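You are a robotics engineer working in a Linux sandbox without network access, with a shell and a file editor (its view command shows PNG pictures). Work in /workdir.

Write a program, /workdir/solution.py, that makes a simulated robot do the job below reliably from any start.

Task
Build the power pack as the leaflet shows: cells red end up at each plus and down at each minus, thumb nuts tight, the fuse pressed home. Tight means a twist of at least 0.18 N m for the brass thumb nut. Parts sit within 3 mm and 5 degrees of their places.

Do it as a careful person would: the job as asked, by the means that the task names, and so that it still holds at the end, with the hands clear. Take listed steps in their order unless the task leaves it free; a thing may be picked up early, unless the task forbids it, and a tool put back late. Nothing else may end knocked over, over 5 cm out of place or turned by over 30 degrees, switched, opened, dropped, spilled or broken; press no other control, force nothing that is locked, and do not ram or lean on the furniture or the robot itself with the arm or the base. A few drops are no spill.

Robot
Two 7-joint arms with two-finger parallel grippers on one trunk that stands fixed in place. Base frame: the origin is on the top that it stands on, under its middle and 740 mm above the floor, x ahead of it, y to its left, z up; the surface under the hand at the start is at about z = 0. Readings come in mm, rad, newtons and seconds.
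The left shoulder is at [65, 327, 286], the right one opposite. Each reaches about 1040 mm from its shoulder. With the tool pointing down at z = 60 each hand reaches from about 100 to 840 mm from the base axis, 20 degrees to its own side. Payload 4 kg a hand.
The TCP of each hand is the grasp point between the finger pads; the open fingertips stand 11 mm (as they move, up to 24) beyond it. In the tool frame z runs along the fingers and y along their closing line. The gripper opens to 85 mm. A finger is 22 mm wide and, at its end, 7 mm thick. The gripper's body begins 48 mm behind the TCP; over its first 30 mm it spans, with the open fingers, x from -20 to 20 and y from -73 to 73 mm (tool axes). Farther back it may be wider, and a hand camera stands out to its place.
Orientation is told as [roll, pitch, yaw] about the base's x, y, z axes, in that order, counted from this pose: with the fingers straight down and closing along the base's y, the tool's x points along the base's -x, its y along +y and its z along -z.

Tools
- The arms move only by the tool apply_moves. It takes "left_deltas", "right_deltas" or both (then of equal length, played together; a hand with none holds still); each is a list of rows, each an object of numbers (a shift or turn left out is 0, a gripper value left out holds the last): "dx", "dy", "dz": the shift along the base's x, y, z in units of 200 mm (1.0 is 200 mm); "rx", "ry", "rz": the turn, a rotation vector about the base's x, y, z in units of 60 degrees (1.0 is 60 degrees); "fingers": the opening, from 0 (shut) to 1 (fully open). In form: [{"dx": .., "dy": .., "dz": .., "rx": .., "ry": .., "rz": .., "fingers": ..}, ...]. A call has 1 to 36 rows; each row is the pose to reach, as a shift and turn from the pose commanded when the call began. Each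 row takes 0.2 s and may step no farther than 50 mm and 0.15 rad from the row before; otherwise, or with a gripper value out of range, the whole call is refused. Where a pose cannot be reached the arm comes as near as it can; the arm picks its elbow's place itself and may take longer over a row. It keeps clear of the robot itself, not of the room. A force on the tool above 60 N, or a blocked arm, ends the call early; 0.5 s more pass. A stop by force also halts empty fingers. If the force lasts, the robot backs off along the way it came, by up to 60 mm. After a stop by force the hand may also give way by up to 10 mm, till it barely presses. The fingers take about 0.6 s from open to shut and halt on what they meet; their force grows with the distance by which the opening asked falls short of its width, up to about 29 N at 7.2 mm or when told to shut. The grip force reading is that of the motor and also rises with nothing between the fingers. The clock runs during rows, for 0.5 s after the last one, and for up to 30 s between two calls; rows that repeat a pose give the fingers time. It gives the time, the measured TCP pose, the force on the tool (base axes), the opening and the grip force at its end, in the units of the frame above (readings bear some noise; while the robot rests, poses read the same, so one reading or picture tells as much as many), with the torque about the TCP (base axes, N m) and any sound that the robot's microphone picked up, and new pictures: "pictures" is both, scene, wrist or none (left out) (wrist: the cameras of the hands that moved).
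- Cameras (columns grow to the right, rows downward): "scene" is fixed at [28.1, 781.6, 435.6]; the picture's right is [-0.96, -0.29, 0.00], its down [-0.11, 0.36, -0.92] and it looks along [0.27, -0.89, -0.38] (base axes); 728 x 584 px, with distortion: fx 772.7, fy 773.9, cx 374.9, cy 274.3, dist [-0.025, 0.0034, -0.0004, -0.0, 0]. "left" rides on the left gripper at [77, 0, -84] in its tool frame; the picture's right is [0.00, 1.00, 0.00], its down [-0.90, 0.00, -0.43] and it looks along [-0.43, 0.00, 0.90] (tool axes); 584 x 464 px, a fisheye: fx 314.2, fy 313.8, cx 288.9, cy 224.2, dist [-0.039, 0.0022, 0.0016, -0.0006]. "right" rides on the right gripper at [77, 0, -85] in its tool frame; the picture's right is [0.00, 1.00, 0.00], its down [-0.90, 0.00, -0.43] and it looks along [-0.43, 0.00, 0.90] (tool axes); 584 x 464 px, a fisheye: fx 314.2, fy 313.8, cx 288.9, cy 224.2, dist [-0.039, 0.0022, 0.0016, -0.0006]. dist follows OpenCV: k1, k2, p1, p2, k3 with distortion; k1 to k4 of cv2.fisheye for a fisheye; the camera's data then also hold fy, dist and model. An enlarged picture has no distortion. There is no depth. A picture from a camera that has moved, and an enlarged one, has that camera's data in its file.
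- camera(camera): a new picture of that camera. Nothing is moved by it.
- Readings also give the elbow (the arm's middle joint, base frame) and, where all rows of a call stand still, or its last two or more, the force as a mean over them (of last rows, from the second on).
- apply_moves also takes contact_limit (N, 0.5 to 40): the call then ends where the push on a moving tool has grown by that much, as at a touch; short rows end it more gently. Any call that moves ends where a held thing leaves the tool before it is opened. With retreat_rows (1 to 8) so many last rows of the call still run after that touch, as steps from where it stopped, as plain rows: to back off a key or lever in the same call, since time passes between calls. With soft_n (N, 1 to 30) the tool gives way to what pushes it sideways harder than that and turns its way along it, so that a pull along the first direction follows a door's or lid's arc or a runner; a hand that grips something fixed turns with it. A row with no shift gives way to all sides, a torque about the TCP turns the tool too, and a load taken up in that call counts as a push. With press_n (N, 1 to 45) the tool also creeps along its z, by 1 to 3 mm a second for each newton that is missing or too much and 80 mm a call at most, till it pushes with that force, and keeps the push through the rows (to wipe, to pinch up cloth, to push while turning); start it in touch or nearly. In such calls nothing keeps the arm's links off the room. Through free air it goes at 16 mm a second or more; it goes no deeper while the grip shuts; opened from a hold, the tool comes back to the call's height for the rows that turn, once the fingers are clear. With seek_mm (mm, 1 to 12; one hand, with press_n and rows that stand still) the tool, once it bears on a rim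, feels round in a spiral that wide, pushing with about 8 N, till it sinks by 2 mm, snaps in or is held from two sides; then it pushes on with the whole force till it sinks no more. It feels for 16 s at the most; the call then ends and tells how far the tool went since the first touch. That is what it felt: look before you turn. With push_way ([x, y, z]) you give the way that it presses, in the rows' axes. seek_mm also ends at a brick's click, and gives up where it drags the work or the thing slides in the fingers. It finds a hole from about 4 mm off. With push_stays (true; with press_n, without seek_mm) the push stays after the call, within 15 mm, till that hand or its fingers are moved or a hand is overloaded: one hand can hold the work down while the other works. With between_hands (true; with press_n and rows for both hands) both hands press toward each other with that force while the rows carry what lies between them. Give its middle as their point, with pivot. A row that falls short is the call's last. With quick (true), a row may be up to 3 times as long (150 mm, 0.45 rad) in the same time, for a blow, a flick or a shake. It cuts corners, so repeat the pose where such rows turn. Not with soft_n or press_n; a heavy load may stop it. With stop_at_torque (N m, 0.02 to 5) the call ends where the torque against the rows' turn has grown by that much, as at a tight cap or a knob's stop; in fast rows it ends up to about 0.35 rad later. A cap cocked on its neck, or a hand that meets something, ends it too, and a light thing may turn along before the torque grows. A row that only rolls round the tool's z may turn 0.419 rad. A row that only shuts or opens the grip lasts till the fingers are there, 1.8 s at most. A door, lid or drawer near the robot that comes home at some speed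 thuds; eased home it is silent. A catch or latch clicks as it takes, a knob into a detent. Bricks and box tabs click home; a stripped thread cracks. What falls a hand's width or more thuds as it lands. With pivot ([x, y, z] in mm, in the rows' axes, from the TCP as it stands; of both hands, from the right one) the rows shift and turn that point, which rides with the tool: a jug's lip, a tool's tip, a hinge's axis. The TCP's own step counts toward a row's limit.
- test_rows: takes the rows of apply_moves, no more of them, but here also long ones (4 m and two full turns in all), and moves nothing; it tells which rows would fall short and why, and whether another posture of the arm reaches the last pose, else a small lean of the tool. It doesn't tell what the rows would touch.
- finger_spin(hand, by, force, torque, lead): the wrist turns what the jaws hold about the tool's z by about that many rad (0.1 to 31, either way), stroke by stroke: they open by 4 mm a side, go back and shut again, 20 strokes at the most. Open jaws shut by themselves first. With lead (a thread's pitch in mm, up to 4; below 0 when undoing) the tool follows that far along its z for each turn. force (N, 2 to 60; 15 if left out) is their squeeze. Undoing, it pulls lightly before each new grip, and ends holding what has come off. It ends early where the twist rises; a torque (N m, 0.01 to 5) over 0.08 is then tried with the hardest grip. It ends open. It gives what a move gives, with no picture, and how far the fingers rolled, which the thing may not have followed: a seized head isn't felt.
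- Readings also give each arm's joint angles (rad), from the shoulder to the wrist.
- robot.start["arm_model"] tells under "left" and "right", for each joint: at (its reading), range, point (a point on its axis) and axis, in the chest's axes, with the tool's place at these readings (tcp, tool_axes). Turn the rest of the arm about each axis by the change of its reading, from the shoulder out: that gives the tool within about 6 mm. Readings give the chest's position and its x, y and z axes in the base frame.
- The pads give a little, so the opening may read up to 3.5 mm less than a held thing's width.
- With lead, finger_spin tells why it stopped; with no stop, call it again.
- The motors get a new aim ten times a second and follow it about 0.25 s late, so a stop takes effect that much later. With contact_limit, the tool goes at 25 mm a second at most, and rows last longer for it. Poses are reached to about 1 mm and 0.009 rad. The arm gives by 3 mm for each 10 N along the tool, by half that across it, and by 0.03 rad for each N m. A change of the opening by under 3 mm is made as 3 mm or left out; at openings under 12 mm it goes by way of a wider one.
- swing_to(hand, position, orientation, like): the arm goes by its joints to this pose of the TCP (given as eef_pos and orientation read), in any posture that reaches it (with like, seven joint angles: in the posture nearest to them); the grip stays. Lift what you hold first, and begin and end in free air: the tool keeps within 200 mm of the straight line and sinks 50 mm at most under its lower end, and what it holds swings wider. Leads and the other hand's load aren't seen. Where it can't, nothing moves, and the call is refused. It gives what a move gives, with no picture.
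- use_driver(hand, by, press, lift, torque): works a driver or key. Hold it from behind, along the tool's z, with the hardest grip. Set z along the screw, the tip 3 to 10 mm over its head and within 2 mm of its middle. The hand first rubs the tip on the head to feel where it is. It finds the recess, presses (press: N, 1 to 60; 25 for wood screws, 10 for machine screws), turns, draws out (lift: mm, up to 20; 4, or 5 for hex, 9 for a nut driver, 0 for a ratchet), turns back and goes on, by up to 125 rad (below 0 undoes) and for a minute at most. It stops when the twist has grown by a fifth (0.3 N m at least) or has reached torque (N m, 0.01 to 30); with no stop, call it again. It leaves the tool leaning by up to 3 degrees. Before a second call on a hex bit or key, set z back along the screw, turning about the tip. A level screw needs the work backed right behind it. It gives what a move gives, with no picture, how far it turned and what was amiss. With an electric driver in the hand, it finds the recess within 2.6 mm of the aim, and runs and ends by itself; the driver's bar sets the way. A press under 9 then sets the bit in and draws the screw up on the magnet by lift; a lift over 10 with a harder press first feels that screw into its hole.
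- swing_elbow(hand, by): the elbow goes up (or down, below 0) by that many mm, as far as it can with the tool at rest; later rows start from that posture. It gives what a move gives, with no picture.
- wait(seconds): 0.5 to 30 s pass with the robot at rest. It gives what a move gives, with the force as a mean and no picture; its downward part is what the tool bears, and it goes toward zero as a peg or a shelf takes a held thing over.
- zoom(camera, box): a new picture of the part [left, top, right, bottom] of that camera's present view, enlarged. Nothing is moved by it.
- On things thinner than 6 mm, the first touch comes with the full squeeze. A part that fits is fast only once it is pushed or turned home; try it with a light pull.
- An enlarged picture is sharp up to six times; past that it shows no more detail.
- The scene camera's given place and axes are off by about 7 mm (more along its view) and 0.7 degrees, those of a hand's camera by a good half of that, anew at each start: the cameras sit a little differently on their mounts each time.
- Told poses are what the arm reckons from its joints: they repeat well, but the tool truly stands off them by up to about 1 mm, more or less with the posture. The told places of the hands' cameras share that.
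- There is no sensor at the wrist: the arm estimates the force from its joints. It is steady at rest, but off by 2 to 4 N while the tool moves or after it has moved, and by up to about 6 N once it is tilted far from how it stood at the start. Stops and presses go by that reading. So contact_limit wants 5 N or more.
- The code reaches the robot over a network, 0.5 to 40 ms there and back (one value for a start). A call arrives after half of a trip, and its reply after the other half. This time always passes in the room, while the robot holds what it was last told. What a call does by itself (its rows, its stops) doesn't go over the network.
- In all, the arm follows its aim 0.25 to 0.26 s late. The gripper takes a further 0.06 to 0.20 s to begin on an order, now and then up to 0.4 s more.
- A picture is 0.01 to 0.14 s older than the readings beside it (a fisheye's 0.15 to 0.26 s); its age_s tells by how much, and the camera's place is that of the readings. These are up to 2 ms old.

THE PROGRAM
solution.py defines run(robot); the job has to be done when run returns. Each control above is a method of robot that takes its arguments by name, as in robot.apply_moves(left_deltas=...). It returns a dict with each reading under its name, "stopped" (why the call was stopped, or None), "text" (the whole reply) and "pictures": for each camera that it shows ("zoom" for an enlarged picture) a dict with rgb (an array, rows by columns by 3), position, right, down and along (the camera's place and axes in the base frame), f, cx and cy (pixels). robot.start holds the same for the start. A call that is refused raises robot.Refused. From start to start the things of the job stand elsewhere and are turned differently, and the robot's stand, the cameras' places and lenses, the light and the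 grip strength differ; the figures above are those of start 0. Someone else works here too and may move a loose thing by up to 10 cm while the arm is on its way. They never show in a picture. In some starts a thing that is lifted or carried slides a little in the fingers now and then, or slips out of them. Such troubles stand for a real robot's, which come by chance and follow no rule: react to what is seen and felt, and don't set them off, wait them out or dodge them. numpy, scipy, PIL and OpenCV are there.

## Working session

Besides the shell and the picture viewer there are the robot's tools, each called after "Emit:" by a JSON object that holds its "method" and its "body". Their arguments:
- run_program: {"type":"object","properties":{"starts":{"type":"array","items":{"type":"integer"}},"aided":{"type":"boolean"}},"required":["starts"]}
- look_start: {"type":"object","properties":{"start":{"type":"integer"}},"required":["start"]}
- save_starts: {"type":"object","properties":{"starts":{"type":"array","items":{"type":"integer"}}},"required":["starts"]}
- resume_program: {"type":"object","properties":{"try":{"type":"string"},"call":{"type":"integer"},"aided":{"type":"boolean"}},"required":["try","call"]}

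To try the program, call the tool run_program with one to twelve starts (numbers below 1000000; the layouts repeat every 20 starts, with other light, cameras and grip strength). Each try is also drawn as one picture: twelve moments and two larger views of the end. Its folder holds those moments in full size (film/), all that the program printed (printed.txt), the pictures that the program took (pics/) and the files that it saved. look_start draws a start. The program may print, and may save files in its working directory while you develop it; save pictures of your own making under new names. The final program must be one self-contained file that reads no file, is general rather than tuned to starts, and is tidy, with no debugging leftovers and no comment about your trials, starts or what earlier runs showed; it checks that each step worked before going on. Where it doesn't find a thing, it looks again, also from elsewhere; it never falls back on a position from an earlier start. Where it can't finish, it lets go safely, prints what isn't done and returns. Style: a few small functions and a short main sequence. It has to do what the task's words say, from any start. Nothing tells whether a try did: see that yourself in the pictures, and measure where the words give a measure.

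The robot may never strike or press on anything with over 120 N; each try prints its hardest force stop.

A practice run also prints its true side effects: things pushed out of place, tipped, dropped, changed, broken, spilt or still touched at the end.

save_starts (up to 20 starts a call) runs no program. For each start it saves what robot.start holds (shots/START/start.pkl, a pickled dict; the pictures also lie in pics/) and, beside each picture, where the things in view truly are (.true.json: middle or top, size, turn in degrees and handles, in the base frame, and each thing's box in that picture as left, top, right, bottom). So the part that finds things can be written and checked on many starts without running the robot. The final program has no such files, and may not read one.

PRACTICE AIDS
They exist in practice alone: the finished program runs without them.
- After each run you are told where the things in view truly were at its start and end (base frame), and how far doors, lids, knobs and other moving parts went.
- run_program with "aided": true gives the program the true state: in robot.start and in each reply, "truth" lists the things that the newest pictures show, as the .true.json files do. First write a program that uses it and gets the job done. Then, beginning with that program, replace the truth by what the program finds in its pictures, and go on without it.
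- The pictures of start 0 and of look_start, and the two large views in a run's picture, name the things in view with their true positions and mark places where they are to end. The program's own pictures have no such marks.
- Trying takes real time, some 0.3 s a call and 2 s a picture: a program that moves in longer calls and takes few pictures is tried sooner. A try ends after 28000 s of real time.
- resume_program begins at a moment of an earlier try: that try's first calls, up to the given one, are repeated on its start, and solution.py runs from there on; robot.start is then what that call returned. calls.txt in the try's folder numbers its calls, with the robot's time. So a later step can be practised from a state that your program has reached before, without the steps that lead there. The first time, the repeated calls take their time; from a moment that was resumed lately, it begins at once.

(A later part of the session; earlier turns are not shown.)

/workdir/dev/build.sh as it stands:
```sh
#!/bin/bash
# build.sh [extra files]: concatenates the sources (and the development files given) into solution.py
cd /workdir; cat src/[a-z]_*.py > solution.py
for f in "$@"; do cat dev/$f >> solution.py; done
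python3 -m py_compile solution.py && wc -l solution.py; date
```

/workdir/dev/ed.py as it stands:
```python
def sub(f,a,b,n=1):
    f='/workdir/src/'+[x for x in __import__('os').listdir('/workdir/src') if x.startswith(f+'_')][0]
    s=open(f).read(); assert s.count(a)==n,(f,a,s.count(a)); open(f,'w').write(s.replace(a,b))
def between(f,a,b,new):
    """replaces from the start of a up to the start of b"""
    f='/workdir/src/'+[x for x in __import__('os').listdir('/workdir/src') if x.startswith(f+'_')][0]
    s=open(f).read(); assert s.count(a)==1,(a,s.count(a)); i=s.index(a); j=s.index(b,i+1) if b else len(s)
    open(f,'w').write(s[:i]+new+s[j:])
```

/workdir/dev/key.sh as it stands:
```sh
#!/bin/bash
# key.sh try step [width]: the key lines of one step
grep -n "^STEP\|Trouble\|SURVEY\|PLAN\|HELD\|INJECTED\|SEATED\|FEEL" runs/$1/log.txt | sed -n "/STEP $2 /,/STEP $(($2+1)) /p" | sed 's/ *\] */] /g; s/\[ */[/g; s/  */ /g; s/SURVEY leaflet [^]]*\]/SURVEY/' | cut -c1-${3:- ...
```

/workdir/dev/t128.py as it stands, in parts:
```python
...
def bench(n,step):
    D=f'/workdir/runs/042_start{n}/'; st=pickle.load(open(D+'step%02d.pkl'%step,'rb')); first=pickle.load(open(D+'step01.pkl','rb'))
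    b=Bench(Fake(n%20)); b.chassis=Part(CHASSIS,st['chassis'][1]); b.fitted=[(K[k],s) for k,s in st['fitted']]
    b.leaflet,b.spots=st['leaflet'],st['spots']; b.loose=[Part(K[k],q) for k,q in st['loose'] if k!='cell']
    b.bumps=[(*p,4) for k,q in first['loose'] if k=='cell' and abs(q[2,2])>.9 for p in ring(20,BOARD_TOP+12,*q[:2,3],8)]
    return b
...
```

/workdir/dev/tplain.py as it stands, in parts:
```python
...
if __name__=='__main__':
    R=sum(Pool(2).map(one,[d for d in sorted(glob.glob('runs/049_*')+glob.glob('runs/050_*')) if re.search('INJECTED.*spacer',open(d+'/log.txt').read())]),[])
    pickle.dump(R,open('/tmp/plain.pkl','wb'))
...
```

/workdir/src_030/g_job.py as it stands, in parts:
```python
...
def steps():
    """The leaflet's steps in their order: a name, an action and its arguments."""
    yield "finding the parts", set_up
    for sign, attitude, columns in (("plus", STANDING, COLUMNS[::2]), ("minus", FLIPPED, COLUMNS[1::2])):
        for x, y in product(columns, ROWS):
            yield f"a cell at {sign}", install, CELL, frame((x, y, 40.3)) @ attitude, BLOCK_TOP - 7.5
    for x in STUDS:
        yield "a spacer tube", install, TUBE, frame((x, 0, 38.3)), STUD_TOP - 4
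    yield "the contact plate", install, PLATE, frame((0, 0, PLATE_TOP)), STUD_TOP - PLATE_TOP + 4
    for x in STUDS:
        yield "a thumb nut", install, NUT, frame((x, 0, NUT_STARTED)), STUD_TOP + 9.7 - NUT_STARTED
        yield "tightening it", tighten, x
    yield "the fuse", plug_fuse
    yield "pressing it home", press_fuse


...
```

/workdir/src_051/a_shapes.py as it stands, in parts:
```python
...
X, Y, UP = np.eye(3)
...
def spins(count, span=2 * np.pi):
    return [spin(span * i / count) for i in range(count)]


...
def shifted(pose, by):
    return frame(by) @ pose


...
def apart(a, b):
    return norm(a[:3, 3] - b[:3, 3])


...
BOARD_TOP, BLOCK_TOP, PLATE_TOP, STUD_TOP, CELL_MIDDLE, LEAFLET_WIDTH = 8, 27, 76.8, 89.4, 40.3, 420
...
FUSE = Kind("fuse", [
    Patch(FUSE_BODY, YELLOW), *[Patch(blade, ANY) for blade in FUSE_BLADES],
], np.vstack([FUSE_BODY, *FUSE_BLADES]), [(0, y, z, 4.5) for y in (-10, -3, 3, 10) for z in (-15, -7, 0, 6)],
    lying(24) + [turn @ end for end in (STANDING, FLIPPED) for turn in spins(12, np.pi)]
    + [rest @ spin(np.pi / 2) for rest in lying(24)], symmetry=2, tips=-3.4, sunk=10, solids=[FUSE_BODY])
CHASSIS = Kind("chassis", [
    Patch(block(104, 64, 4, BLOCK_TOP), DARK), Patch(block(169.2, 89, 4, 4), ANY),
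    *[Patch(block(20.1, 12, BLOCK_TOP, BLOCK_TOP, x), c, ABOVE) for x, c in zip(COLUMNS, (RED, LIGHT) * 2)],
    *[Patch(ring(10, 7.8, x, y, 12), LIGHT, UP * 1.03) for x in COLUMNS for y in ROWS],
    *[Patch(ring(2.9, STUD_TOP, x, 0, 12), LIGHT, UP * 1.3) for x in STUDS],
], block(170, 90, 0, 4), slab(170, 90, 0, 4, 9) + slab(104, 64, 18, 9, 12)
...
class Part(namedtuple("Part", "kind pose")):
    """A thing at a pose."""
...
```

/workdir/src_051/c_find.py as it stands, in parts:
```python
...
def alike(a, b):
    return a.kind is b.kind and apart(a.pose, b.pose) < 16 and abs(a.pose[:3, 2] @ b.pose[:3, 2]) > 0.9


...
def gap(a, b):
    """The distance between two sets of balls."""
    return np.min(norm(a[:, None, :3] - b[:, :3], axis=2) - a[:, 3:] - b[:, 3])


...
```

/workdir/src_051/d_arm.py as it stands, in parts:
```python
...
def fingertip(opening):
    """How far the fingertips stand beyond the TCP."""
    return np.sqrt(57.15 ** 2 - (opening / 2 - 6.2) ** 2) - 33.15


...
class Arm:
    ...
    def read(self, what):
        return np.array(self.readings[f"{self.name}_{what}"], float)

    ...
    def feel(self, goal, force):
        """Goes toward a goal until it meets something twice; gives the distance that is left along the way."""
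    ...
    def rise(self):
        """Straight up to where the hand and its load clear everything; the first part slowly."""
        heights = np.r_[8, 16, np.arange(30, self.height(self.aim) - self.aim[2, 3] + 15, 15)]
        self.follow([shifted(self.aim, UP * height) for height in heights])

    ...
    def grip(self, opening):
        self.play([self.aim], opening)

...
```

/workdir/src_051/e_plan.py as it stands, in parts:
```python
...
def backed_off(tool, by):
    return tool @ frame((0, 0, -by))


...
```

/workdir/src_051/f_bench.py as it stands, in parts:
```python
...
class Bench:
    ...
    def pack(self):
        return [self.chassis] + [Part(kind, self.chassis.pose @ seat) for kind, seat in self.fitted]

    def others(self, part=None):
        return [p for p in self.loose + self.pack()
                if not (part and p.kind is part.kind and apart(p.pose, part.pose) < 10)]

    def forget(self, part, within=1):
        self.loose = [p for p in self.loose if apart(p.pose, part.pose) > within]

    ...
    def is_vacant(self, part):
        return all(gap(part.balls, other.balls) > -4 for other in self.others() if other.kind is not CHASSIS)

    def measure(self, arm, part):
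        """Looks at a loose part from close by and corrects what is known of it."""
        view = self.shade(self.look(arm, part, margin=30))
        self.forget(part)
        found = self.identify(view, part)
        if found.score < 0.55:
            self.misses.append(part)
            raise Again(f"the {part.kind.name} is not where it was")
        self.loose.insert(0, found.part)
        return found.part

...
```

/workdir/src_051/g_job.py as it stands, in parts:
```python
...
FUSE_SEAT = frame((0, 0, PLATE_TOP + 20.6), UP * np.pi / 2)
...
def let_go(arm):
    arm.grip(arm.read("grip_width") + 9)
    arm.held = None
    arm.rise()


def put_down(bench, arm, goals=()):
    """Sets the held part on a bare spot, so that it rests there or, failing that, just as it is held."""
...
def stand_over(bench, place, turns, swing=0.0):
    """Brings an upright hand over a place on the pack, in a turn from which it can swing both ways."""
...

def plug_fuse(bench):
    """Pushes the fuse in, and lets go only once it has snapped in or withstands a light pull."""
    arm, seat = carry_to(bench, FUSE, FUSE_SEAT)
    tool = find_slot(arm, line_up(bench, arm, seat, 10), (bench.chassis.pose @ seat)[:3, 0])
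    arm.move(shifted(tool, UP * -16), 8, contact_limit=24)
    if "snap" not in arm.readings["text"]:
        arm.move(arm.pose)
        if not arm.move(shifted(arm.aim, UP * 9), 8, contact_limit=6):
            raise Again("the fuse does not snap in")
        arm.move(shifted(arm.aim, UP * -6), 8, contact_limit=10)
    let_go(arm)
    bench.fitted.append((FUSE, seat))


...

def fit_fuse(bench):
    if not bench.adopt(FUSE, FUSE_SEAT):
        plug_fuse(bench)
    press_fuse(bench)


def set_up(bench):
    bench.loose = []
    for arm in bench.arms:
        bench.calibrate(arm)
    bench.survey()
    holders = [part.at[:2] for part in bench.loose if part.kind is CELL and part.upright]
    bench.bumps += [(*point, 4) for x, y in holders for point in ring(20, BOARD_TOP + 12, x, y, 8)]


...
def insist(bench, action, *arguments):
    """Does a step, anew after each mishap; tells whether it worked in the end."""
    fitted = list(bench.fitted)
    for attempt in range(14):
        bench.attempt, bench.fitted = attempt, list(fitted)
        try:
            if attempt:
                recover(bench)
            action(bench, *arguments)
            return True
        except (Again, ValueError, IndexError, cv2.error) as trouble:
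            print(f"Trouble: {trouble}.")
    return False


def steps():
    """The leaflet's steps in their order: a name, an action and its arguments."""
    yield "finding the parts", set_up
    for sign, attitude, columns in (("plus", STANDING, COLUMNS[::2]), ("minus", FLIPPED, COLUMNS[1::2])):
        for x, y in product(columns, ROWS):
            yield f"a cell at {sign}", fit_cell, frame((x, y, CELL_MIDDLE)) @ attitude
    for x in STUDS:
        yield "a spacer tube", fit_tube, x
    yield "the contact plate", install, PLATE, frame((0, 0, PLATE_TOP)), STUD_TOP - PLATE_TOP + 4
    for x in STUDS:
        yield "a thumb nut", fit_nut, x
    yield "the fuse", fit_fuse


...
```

```bash
cd /workdir && python3 - <<'E'
exec(open('dev/ed.py').read())
sub('f','''        return all(gap(part.balls, other.balls) > -4 for other in self.others() if other.kind is not CHASSIS)
''','''        return all(gap(part.balls, other.balls) > -4 and not alike(part, other)
                   for other in self.others() if other.kind is not CHASSIS)

    def is_fitted(self, part):
        return any(other.kind is part.kind and apart(other.pose, part.pose) < 18 for other in self.pack())
''')
sub('f','''        if found.score < 0.55:
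            self.misses''','''        if found.score < 0.55 or self.is_fitted(found.part):
            self.misses''')
sub('g','''def plug_fuse(bench):
    """Pushes the fuse in, and lets go only once it has snapped in or withstands a light pull."""
''','''def free_fuse(bench, fuse):
    """Lifts a fallen fuse out of the holder's mouth and sets it down. However it leans, the fingers right it."""
    arm, tool = stand_over(bench, (0, 0, PLATE_TOP + 14), spins(2))
    arm.grip(85)
    if arm.feel(backed_off(tool, fingertip(0)), 7) < 3.5:
        arm.grip(0)
    if 5 < arm.read("grip_width") < 35:
        bench.forget(fuse)
        arm.held = Part(FUSE, inv(arm.pose) @ bench.chassis.pose @ shifted(FUSE_SEAT, UP * 7))
        arm.rise()
        put_down(bench, arm)
    else:
        let_go(arm)


def plug_fuse(bench):
    """Pushes the fuse in, and lets go only once it has snapped in or withstands a light pull."""
    for part in list(bench.loose):
        if part.kind is FUSE and apart(part.pose, bench.chassis.pose @ FUSE_SEAT) < 25:
            free_fuse(bench, part)
''')
between('g','def fit_fuse(bench):','def set_up(','')
sub('g','''    yield "the fuse", fit_fuse
''','''    yield "the fuse", plug_fuse
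    yield "pressing the fuse home", press_fuse
''')
E
for a in "237 4" "237 8" "224 11" "236 12" "223 14" "227 11" "237 14" "236 14"; do set -- $a; echo "== $a: $(dev/key.sh 051_start$1 $2 135 | grep -v "FEEL\|PLAN.*None\|SURVEY" | sed 's/^[0-9]*: *//; s/Trouble: /!/; s/PLAN [a-z ]*\(\[[^]]*\]\) \[[^]]*\]/P\1/; s/ [0-9.]*s *$//; s/HELD [a-z ]*\(s=[0-9.]*\).*/H \1/; s/INJECTED.*/INJ/; s/SEATED.*//; s/STEP.*//; s/, .lean.//' | tr '\n' ' ' | cut -c1-900)"; done
```

```text
== 237 4:  P[142.5 315. 17.15] ('right', 17.54, 20, 20) P[410. 330. 40.5] ('right', 28.73, 50, 40) P[410.47 329.18 40.5] ('right', 28.7, 50, 40) H s=0.72 P[420.1 119.42 15.13] ('right', 11.3, 50, 40) P[420.12 120.67 9.28] ('right', 12.54, 50, 40) H s=0.68 INJ !injected drop. P[275. 70. 40.5] ('left', 1.11, 10, 10) !the cell is not where it was. P[270. 170. 17.15] ('right', 13.33, 50, 41) P[270.8 164.28 9.15] ('right', 13.93, 50, 41) !the fingers did not close on the cell. P[270. 167.5 17.15] ('right', 17.31, 0, 0) P[269.71 163.92 9.15] ('right', 16.75, 0, 0) H s=0.62 P[379.84 0.74 8.99] ('left', 14.13, 0, 0) P[379.84 0.87 9.28] ('left', 12.3, 42, 48) H s=0.68 H s=0.68   
== 237 8:  P[142.5 315. 17.15] ('right', 22.12, 30, 30) P[142.67 318.29 9.17] ('right', 18.7, 20, 20) H s=0.05 !the cell is not in the fingers as it was. P[440.26 59.74 29.79] ('right', 13.85, 42, 48) !the cell is not where it was. P[430. 70. 17.15] ('right', 15.2, 42, 48) P[429.67 70.46 9.15] ('right', 14.18, 42, 48) H s=0.76 P[360.03 -20.04 33.03] ('right', 1.53, 0, 0) P[360.12 -20.06 32.54] ('right', 1.15, 0, 0) H s=0.76 H s=0.77   
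== 224 11:  P[418. -268. 12.] ('right', 1.83, 10, 10) P[412.27 -271.6 24.03] ('left', 2.65, 10, 10) H s=0.97 INJ !injected drop. !no contact plate is within reach. !neither hand can get there. !no contact plate is within reach. P[286. -116. 12.] ('right', 3.04, 20, 20) P[285.9 -113.89 10.85] ('right', 2.52, 23, 20) H s=0.95 H s=0.95   
== 236 12:  P[192.5 -337.5 17.7] ('left', 0.95, 10, 10) P[191.72 -336.38 15.67] ('left', 0.66, 8, 10) H s=0.72 H s=0.65 !the thumb nut does not go in. H s=0.58  !the thumb nut is not in its seat.   
== 223 14:  P[230. -305. 12.3] ('left', 16.15, 10, 10) P[229.04 -305.43 12.3] ('left', 15.96, 10, 10) H s=0.70 P[319.71 79.81 4.5] ('right', 13.49, 42, 48) P[320.57 80.66 4.4] ('right', 12.31, 42, 48) H s=0.76 INJ !injected drop. !the fuse stands proud of its holder. P[400. -30. 106.5] ('right', 0.56, 0, 0) !the fuse is not where it was. P[405. -27.5 101.4] ('left', 12.32, 42, 48) P[407.51 -28.42 106.58] ('left', 6.15, 17, 40) H s=0.66 H s=0.64 !the left hand did not get there: out of reach. P[245. -77.5 12.3] ('right', 12.86, 42, 48) P[243.43 -79.34 4.3] ('left', 17.9, 10, 10) H s=0.71 P[360.34 80.7 5.49] ('right', 12.91, 42, 48) P[360.5 82.4 4.35] ('right', 11.88, 42, 48) H s=0.79 H s=0.76   
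== 227 11:  P[434. -320. 12.] ('right', 2.63, 10, 10) P[430.24 -315.96 24.05] ('right', 1.24, 10, 10) H s=0.89 INJ !injected drop. P[219.63 -146.53 21.68] ('left', 14.95, 0, 40) 2.5s along 0.33 !the fingers did not close on the contact plate. !no contact plate is within reach. P[184.32 -154.29 6.94] ('left', 8.86, 11, 10) H s=0.86 H s=0.94   
== 237 14:  P[220. -252.5 12.3] ('left', 14.41, 0, 0) P[220.75 -250.29 12.3] ('left', 13.92, 0, 0) !the fingers did not close on the fuse. P[220. -252.5 12.3] ('left', 18.08, 0, 0) P[219.97 -250.72 12.3] ('left', 16.25, 0, 0) H s=0.80 P[419.97 -19.93 3.99] ('left', 12.39, 42, 48) P[420.48 -21.15 4.33] ('left', 11.77, 42, 48) H s=0.79 INJ !injected drop. P[232.5 90. 101.4] ('right', 11.97, 50, 40) P[244.3 85.03 108.09] ('right', 0.71, 0, 0) !the fingers did not close on the fuse.   
== 236 14:  P[142.5 -287.5 12.3] ('left', 20.41, 20, 20) P[143.41 -286.87 12.3] ('left', 19.6, 20, 20) !the fingers did not close on the fuse. P[165. -255. 12.3] ('left', 18.02, 10, 10) P[166.69 -253.92 12.3] ('left', 14.53, 0, 0) H s=0.65 P[380.12 -99.62 2.86] ('left', 13.28, 42, 48) P[381.68 -99.05 4.34] ('left', 12.32, 42, 48) H s=0.71 INJ !injected drop. P[150. -7.5 81.1] ('right', 16.74, 10, 10) P[151.27 -10.47 81.1] ('right', 17.07, 10, 10) H s=0.74 P[359.74 59.83 4.58] ('right', 13.87, 0, 0) P[359.22 59.6 4.3] ('right', 13.78, 0, 0) H s=0.76 P[399.93 60.53 3.94] ('right', 13.78, 0, 0) P[399.14 60.54 4.33] ('right', 13.77, 0, 0) H s=0.80 P[400.08 58.68 3.65] ('right', 13.78, 0, 0) P[399.26 59.41 4.35] ('right', 13.78, 0, 0) H s=0.66 !the fuse cannot be brought to its seat. P[400. 60. 12.3] ('right', 12.45, 50, 40) P[399.58 61.04 4.3] ('right', 11.76, 42, 48) H s=0.77 H s=0.88   
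```

```bash
cd /workdir && dev/build.sh && awk 'length>120' src/* | head && wc -l src/* solution.py && python -m pyflakes solution.py 2>&1 | head -20
```

```text
1567 solution.py
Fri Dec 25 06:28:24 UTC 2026
   229 src/a_shapes.py
   169 src/b_vision.py
   146 src/c_find.py
   224 src/d_arm.py
   114 src/e_plan.py
   277 src/f_bench.py
   408 src/g_job.py
  1567 solution.py
  3134 total
python3.13: No module named pyflakes
```

```bash
cd /workdir && cat src/g_job*
```

```text
# ---------------------------------------------------------------- the job

STROKE, PITCH = 3 * 2 * np.pi / 14, 0.8
NUT_STARTED, NUT_HOME = PLATE_TOP + 14.5, PLATE_TOP + 9.7
FUSE_SEAT = frame((0, 0, PLATE_TOP + 20.6), UP * np.pi / 2)


def resting_places(bench, part, goals):
    """Poses for a part on bare spots, each with the cost of going on to the goals, if need be by standing it up."""
    kind, room, spots, places = part.kind, bench.room(part), bench.bare_spots(part), []
    stable = [rest for rest in kind.rests if kind is not FUSE or Part(kind, rest).top < 10]
    for spot in spots[::len(spots) // 5 + 1]:
        stages = []
        for there in (Part(kind, shifted(rest, spot)) for rest in stable[:1] + stable[1::2]):
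            onward = make_plans(bench.arms, there, goals if there.upright else goals + stages, room) if goals else []
            poses = [(onward[0].cost + 2 if onward else 60, there.pose @ turn) for turn in kind.turns]
            places += poses
            stages += poses if onward and there.upright else []
    return places


def first_plan(bench, part, goals, along):
    """The best plan for a part that the arm can follow."""
    for plan in make_plans(bench.arms, part, goals, bench.room(part), along)[:60:2]:
        arm = plan.arm
        bench.call_on(arm)
        there, on = arm.route(arm.aim, hover_over(plan.grasp), 150), arm.route(plan.grasp, plan.end, 170)
        if arm.can_follow(there + [plan.grasp] * 3 + on + [plan.end] * 3):
            return plan
    return None


def candidates(bench, kind, goals):
    """The parts of a kind that have fallen on the pack, or else all; first those that need the least turning."""
    parts = sorted((p for p in bench.loose if p.kind is kind), key=lambda p: -round(p.pose[2, 2] * goals[0][1][2, 2]))
    if not parts:
        raise Again(f"no {kind.name} is to be seen")
    return [part for part in parts if bench.is_over_pack(part.at)] or parts


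def choose(bench, kind, goals):
    """A plan that takes a part to a goal or, failing that, to a better place, if there is any."""
    parts, stages = candidates(bench, kind, goals), {}
    for along, by_stages, (i, part) in product((0, 1 / 3, -1 / 3, 1 / 6, -1 / 6), (False, True), enumerate(parts)):
        if by_stages and i not in stages:
            stages[i] = resting_places(bench, part, goals)
        plan = first_plan(bench, part, stages[i] if by_stages else goals, along)
        if plan:
            return plan
    return None


def inspect(bench, part):
    """Takes a look from above at a part that seems out of reach, and doubts it from now on."""
    bench.misses.append(part)
    tools = [(arm, arm.pointing_down(np.r_[part.at[:2], 160], twist)) for arm in bench.arms for twist in (0, 1.5, -1.5)]
    arm, tool = cheapest((awkwardness(arm, [t], 85, bench.room()) + detour(arm, t), arm, t) for arm, t in tools)
    bench.call_on(arm)
    arm.travel(tool)
    return bench.measure(arm, part)


def shove(bench, part):
    """Slides a part that cannot be grasped toward the middle of the table with the shut fingertips."""
    with_it, without_it, options = bench.room(), bench.room(part), []
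    for arm, way, turn, lean in product(bench.arms, ring(2, 0, corners=12), spins(4), LEANS[:7]):
        behind = part.at + way * (np.min((part.body - part.at) @ way) - 18)
        tips = axes([*behind[:2], part.low + 3 + 11 * abs(lean)], way, -UP) @ turn @ frame(turn=Y * lean)
        start = backed_off(tips, fingertip(0))
        cost = awkwardness(arm, [start, shifted(start, UP * CARRY)], 0, with_it) + norm(behind + way * 60 - X * 300) / 5
        if cost < np.inf and gap(part.balls + [*way * 40, 0], without_it.balls) > 0:
            options.append((cost + awkwardness(arm, [shifted(start, way * 50)], 0, without_it), arm, start, way))
    arm, start, way = cheapest(options)
    bench.call_on(arm)
    arm.grip(0)
    arm.travel(shifted(start, UP * 60))
    arm.feel(start, 7)
    arm.move(shifted(arm.aim, UP * 2 + way * 50), 8, contact_limit=7)


def confirmed_plan(bench, kind, goals):
    """A plan for a part whose pose a close look has confirmed."""
    plan, seen = choose(bench, kind, goals), []
    if not plan:
        seen.append(inspect(bench, candidates(bench, kind, goals)[0]))
        plan = choose(bench, kind, goals)
    while plan and not any(apart(plan.part.pose, part.pose) < 0.01 for part in seen):
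        plan.arm.travel(hover_over(plan.grasp))
        seen.append(bench.measure(plan.arm, plan.part))
        plan = choose(bench, kind, goals)
    if plan:
        return plan
    bench.bumps.clear()
    if not bench.is_over_pack(seen[-1].at):
        shove(bench, seen[-1])
    raise Again(f"no {kind.name} is within reach")


def fetch(bench, kind, goals):
    """Takes a part and lifts it. Where the fingers meet something else, that place is noted."""
    _, arm, part, grasp, _ = confirmed_plan(bench, kind, goals)
    held = Part(kind, inv(grasp) @ part.pose)
    in_well = kind is CELL and part.upright and bench.is_over_pack(part.at)
    opening = held.span + (PLAY / 2 if in_well else PLAY)
    arm.grip(opening)
    arm.travel(hover_over(grasp))
    arm.reach(backed_off(grasp, (max(part.top, 25) - grasp[2, 3] + 28) / np.cos(lean_of(grasp))))
    if arm.feel(grasp, 7) < 3.5:
        arm.grip(0)
    if not arm.holds(held):
        if arm.read("grip_width") > held.span:
            tips = [(x, y * (opening / 2 + 3.5), fingertip(opening)) for x in (-7, 7) for y in (-1, 1)]
            bench.bumps += [(*tip, 3) for tip in apply(arm.pose, tips)]
        arm.grip(opening)
        raise Again(f"the fingers did not close on the {kind.name}")
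    bench.forget(part)
    arm.held = Part(kind, inv(arm.pose) @ part.pose)
    arm.held.pose[1, 3] = held.pose[1, 3]
    arm.rise()
    bench.measure_held(arm)
    return arm


def best_placing(bench, arm, goals):
    options = placings(arm, arm.held, goals, bench.room())
    return min(options, key=lambda option: option[0] + detour(arm, option[1]), default=(0, None))[1]


def let_go(arm):
    arm.grip(arm.read("grip_width") + 9)
    arm.held = None
    arm.rise()


def put_down(bench, arm, goals=()):
    """Sets the held part on a bare spot, so that it rests there or, failing that, just as it is held."""
    part = Part(arm.held.kind, arm.aim @ arm.held.pose)
    as_held = [(100, shifted(part.kind.grounded(shifted(part.pose, -part.at)), s)) for s in bench.bare_spots(part)]
    tool = best_placing(bench, arm, resting_places(bench, part, goals) + as_held)
    if tool is None:
        raise Again(f"there is no way to put the {part.kind.name} down")
    arm.travel(shifted(tool, UP * 40))
    arm.feel(shifted(tool, UP * -8), 6)
    bench.loose.insert(0, Part(part.kind, arm.pose @ arm.held.pose))
    let_go(arm)


def carry_to(bench, kind, seat):
    """Brings a part of this kind over its seat, by way of a bare spot if need be. Gives the arm and the turned seat."""
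    goals = [(0, bench.chassis.pose @ seat @ turn) for turn in kind.turns]
    for _ in range(4):
        arm = bench.busy_arm if bench.busy_arm.held else fetch(bench, kind, goals)
        tool = best_placing(bench, arm, goals)
        if tool is not None:
            arm.travel(shifted(tool, UP * (arm.height(tool) + 8 - tool[2, 3])))
            return arm, inv(bench.chassis.pose) @ tool @ arm.held.pose
        put_down(bench, arm, goals)
    raise Again(f"the {kind.name} cannot be brought to its seat")


def line_up(bench, arm, seat, entry):
    """Measures the seat and the held part, and brings it to where it enters. Gives the tool's pose at the seat."""
    hover, kind = arm.aim, arm.held.kind
    if kind is PLATE:
        arm.reach(hover @ frame((0, 75, 0)))
    bench.measure_pack(arm)
    if kind is PLATE:
        arm.reach(hover)
    if kind is NUT:
        studs = Part(STUD_TIPS, bench.chassis.pose)
        view = bench.look(arm, studs, rod(20, PLATE_TOP, STUD_TOP, seat[0, 3]))
        bench.chassis = Part(CHASSIS, fit(view, studs, (2, 2, 0.01, 0.001, 0.001, 0.001), 2).part.pose)
    bench.measure_held(arm)
    nudge = apply(spin(2.4 * bench.attempt), X * 1.2 * (bench.attempt > 3))
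    tool = shifted(bench.chassis.pose @ seat @ inv(arm.held.pose), nudge)
    arm.reach(shifted(tool, UP * (entry + 3)), contact_limit=14)
    return tool


def install(bench, kind, seat, entry):
    """Sets a part on its seat, which it enters over the last `entry` mm."""
    arm, seat = carry_to(bench, kind, seat)
    tool = line_up(bench, arm, seat, entry)
    if arm.feel(shifted(tool, UP * -2), 7) > min(10, 2 + entry / 2):
        raise Again(f"the {kind.name} does not go in")
    let_go(arm)
    bench.fitted.append((kind, seat))
    bench.check_seated(arm, kind, seat)


def stand_over(bench, place, turns, swing=0.0):
    """Brings an upright hand over a place on the pack, in a turn from which it can swing both ways."""
    def cost(option):
        arm, tool = option[0], bench.chassis.pose @ frame(place) @ option[1]
        poses = [shifted(tool, UP * 50) @ spin(angle) for angle in np.linspace(-swing, swing, 5)]
        return awkwardness(arm, poses, 40, bench.room()) + detour(arm, tool)

    arm, turn = min(product(bench.arms, [DOWN @ turn for turn in turns]), key=cost)
    bench.call_on(arm)
    arm.travel(shifted(bench.chassis.pose @ frame(place) @ turn, UP * 60))
    bench.measure_pack(arm)
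    return arm, bench.chassis.pose @ frame(place) @ turn


def fit_cell(bench, seat):
    """Sets a cell in its well, unless one that fell already stands there the right way up."""
    if bench.adopt(CELL, seat):
        arm, _ = stand_over(bench, seat[:3, 3] + UP * 50, spins(4))
        bench.check_seated(arm, CELL, seat)
    else:
        install(bench, CELL, seat, BLOCK_TOP - 7.5)


def feels_tube(bench, x):
    """Whether a tube is on a stud, by the width at which the fingers shut on it."""
    arm, tool = stand_over(bench, (x, 0, 60), spins(2))
    arm.grip(38)
    left = arm.feel(backed_off(tool, fingertip(TUBE.width)), 7)
    if left < 3.5:
        arm.grip(0)
    width = arm.read("grip_width")
    let_go(arm)
    return abs(width - TUBE.width) < 3


def fit_tube(bench, x):
    """Slides a tube down a stud, unless one that fell has already gone down it."""
    seat = frame((x, 0, 38.3))
    if bench.attempt and not bench.busy_arm.held and feels_tube(bench, x):
        bench.forget(Part(TUBE, bench.chassis.pose @ seat), 12)
        bench.fitted.append((TUBE, seat))
    else:
        install(bench, TUBE, seat, STUD_TOP - 4)


def run_down(arm, square):
    """Spins a nut down in strokes that clear the terminals, until two in a row stop at the torque."""
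    stops = 0
    for _ in range(45):
        stroke = STROKE / 2 if stops else STROKE
        arm.reach(square @ spin(-stroke / 2))
        reply = arm.call("finger_spin", hand=arm.name, by=stroke, force=15, torque=0.22, lead=PITCH)
        arm.aim, stops = arm.pose, stops + 1 if "torque" in (reply["stopped"] or "") else 0
        if stops == 2:
            return
    raise Again("the nut does not come tight")


def tighten(bench, x):
    """Screws a nut down, then gives it a last firm turn while pressing on it, so that the pack cannot turn along."""
    arm, tool = stand_over(bench, (x, 0, PLATE_TOP + 6.5), spins(2), STROKE / 2)
    square = backed_off(tool, fingertip(NUT.width))
    arm.grip(38)
    arm.reach(shifted(square, UP * 20))
    if arm.feel(square, 7) > 3.5:
        raise Again("the fingers met something on the way to the nut")
    run_down(arm, square)
    arm.reach(square @ spin(-0.35))
    arm.grip(0)
    arm.move(shifted(arm.aim, UP * -4))
    arm.follow(line(arm.aim, arm.aim @ spin(0.9), turn_step=0.03), stop_at_torque=0.4)
    arm.grip(38)
    arm.rise()
    bench.check_seated(arm, NUT, frame((x, 0, NUT_HOME)))


def fit_nut(bench, x):
    seat = frame((x, 0, NUT_STARTED))
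    if not bench.adopt(NUT, seat):
        install(bench, NUT, seat, STUD_TOP + 9.7 - NUT_STARTED)
    tighten(bench, x)


def find_slot(arm, tool, across):
    """Dabs the fuse's blades on the holder, side by side, till they sink a little deeper than on its rim."""
    rim = 0
    for offset in (2.4, 0, 1.2, -1.2, 2.4, -2.4, 0.6, -0.6, 1.8, -1.8, 3.6, -3.6, 4.8, -4.8):
        goal = shifted(tool, across * offset)
        arm.reach(shifted(goal, UP * 13))
        height = arm.feel(goal, 6)
        rim = max(rim, height)
        if 2.2 < rim - height < 5 and height > 1.5:
            return goal
        arm.reach(shifted(goal, UP * 13))
    raise Again("the fuse does not find its slot")


def free_fuse(bench, fuse):
    """Lifts a fallen fuse out of the holder's mouth and sets it down. However it leans, the fingers right it."""
    arm, tool = stand_over(bench, (0, 0, PLATE_TOP + 14), spins(2))
    arm.grip(85)
    if arm.feel(backed_off(tool, fingertip(0)), 7) < 3.5:
        arm.grip(0)
    if 5 < arm.read("grip_width") < 35:
        bench.forget(fuse)
        arm.held = Part(FUSE, inv(arm.pose) @ bench.chassis.pose @ shifted(FUSE_SEAT, UP * 7))
        arm.rise()
        put_down(bench, arm)
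    else:
        let_go(arm)


def plug_fuse(bench):
    """Pushes the fuse in, and lets go only once it has snapped in or withstands a light pull."""
    for part in list(bench.loose):
        if part.kind is FUSE and apart(part.pose, bench.chassis.pose @ FUSE_SEAT) < 25:
            free_fuse(bench, part)
    arm, seat = carry_to(bench, FUSE, FUSE_SEAT)
    tool = find_slot(arm, line_up(bench, arm, seat, 10), (bench.chassis.pose @ seat)[:3, 0])
    arm.move(shifted(tool, UP * -16), 8, contact_limit=24)
    if "snap" not in arm.readings["text"]:
        arm.move(arm.pose)
        if not arm.move(shifted(arm.aim, UP * 9), 8, contact_limit=6):
            raise Again("the fuse does not snap in")
        arm.move(shifted(arm.aim, UP * -6), 8, contact_limit=10)
    let_go(arm)
    bench.fitted.append((FUSE, seat))


def press_fuse(bench):
    """Presses the fuse home with the shut fingertips."""
    arm, tool = stand_over(bench, apply(FUSE_SEAT, UP * 10.6), spins(12))
    touch = backed_off(tool, fingertip(0))
    arm.grip(0)
    arm.reach(shifted(touch, UP * 12))
    arm.move(shifted(touch, UP * -16), 4, contact_limit=30)
    proud = arm.pose[2, 3] - touch[2, 3]
    arm.reach(shifted(touch, UP * 40), 12)
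    if proud > 1.3:
        raise Again("the fuse stands proud of its holder")
    arm.grip(60)
    bench.check_seated(arm, FUSE, FUSE_SEAT)


def set_up(bench):
    bench.loose = []
    for arm in bench.arms:
        bench.calibrate(arm)
    bench.survey()
    holders = [part.at[:2] for part in bench.loose if part.kind is CELL and part.upright]
    bench.bumps += [(*point, 4) for x, y in holders for point in ring(20, BOARD_TOP + 12, x, y, 8)]


def clear_away(bench):
    for arm in sorted(bench.arms, key=lambda arm: arm.parked):
        if arm.held:
            put_down(bench, arm)
        bench.park(arm)


def recover(bench):
    """After a mishap: lifts the hand clear and, with a load only every other time, finds out anew where things are."""
    arm = bench.busy_arm
    if arm.read("grip_width") < 3:
        arm.held = None
    elif not arm.held:
        arm.grip(arm.read("grip_width") + 4)
    arm.rise()
    if arm.held and arm.holds(arm.held) and bench.attempt % 2:
        bench.find_pack(arm)
        return
    if arm.held:
        put_down(bench, arm)
    arm.grip(85)
    bench.loose = []
    bench.note_strays(bench.find_pack(arm).source.view)
    bench.survey()


def insist(bench, action, *arguments):
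    """Does a step, anew after each mishap; tells whether it worked in the end."""
    fitted = list(bench.fitted)
    for attempt in range(14):
        bench.attempt, bench.fitted = attempt, list(fitted)
        try:
            if attempt:
                recover(bench)
            action(bench, *arguments)
            return True
        except (Again, ValueError, IndexError, cv2.error) as trouble:
            print(f"Trouble: {trouble}.")
    return False


def steps():
    """The leaflet's steps in their order: a name, an action and its arguments."""
    yield "finding the parts", set_up
    for sign, attitude, columns in (("plus", STANDING, COLUMNS[::2]), ("minus", FLIPPED, COLUMNS[1::2])):
        for x, y in product(columns, ROWS):
            yield f"a cell at {sign}", fit_cell, frame((x, y, CELL_MIDDLE)) @ attitude
    for x in STUDS:
        yield "a spacer tube", fit_tube, x
    yield "the contact plate", install, PLATE, frame((0, 0, PLATE_TOP)), STUD_TOP - PLATE_TOP + 4
    for x in STUDS:
        yield "a thumb nut", fit_nut, x
    yield "the fuse", plug_fuse
    yield "pressing the fuse home", press_fuse


def run(robot):
    bench, to_do = Bench(robot), list(steps())
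    while to_do and insist(bench, *to_do[0][1:]):
        to_do.pop(0)
    insist(bench, clear_away)
    if to_do:
        print("Not done:", "; ".join(step[0] for step in to_do))
```

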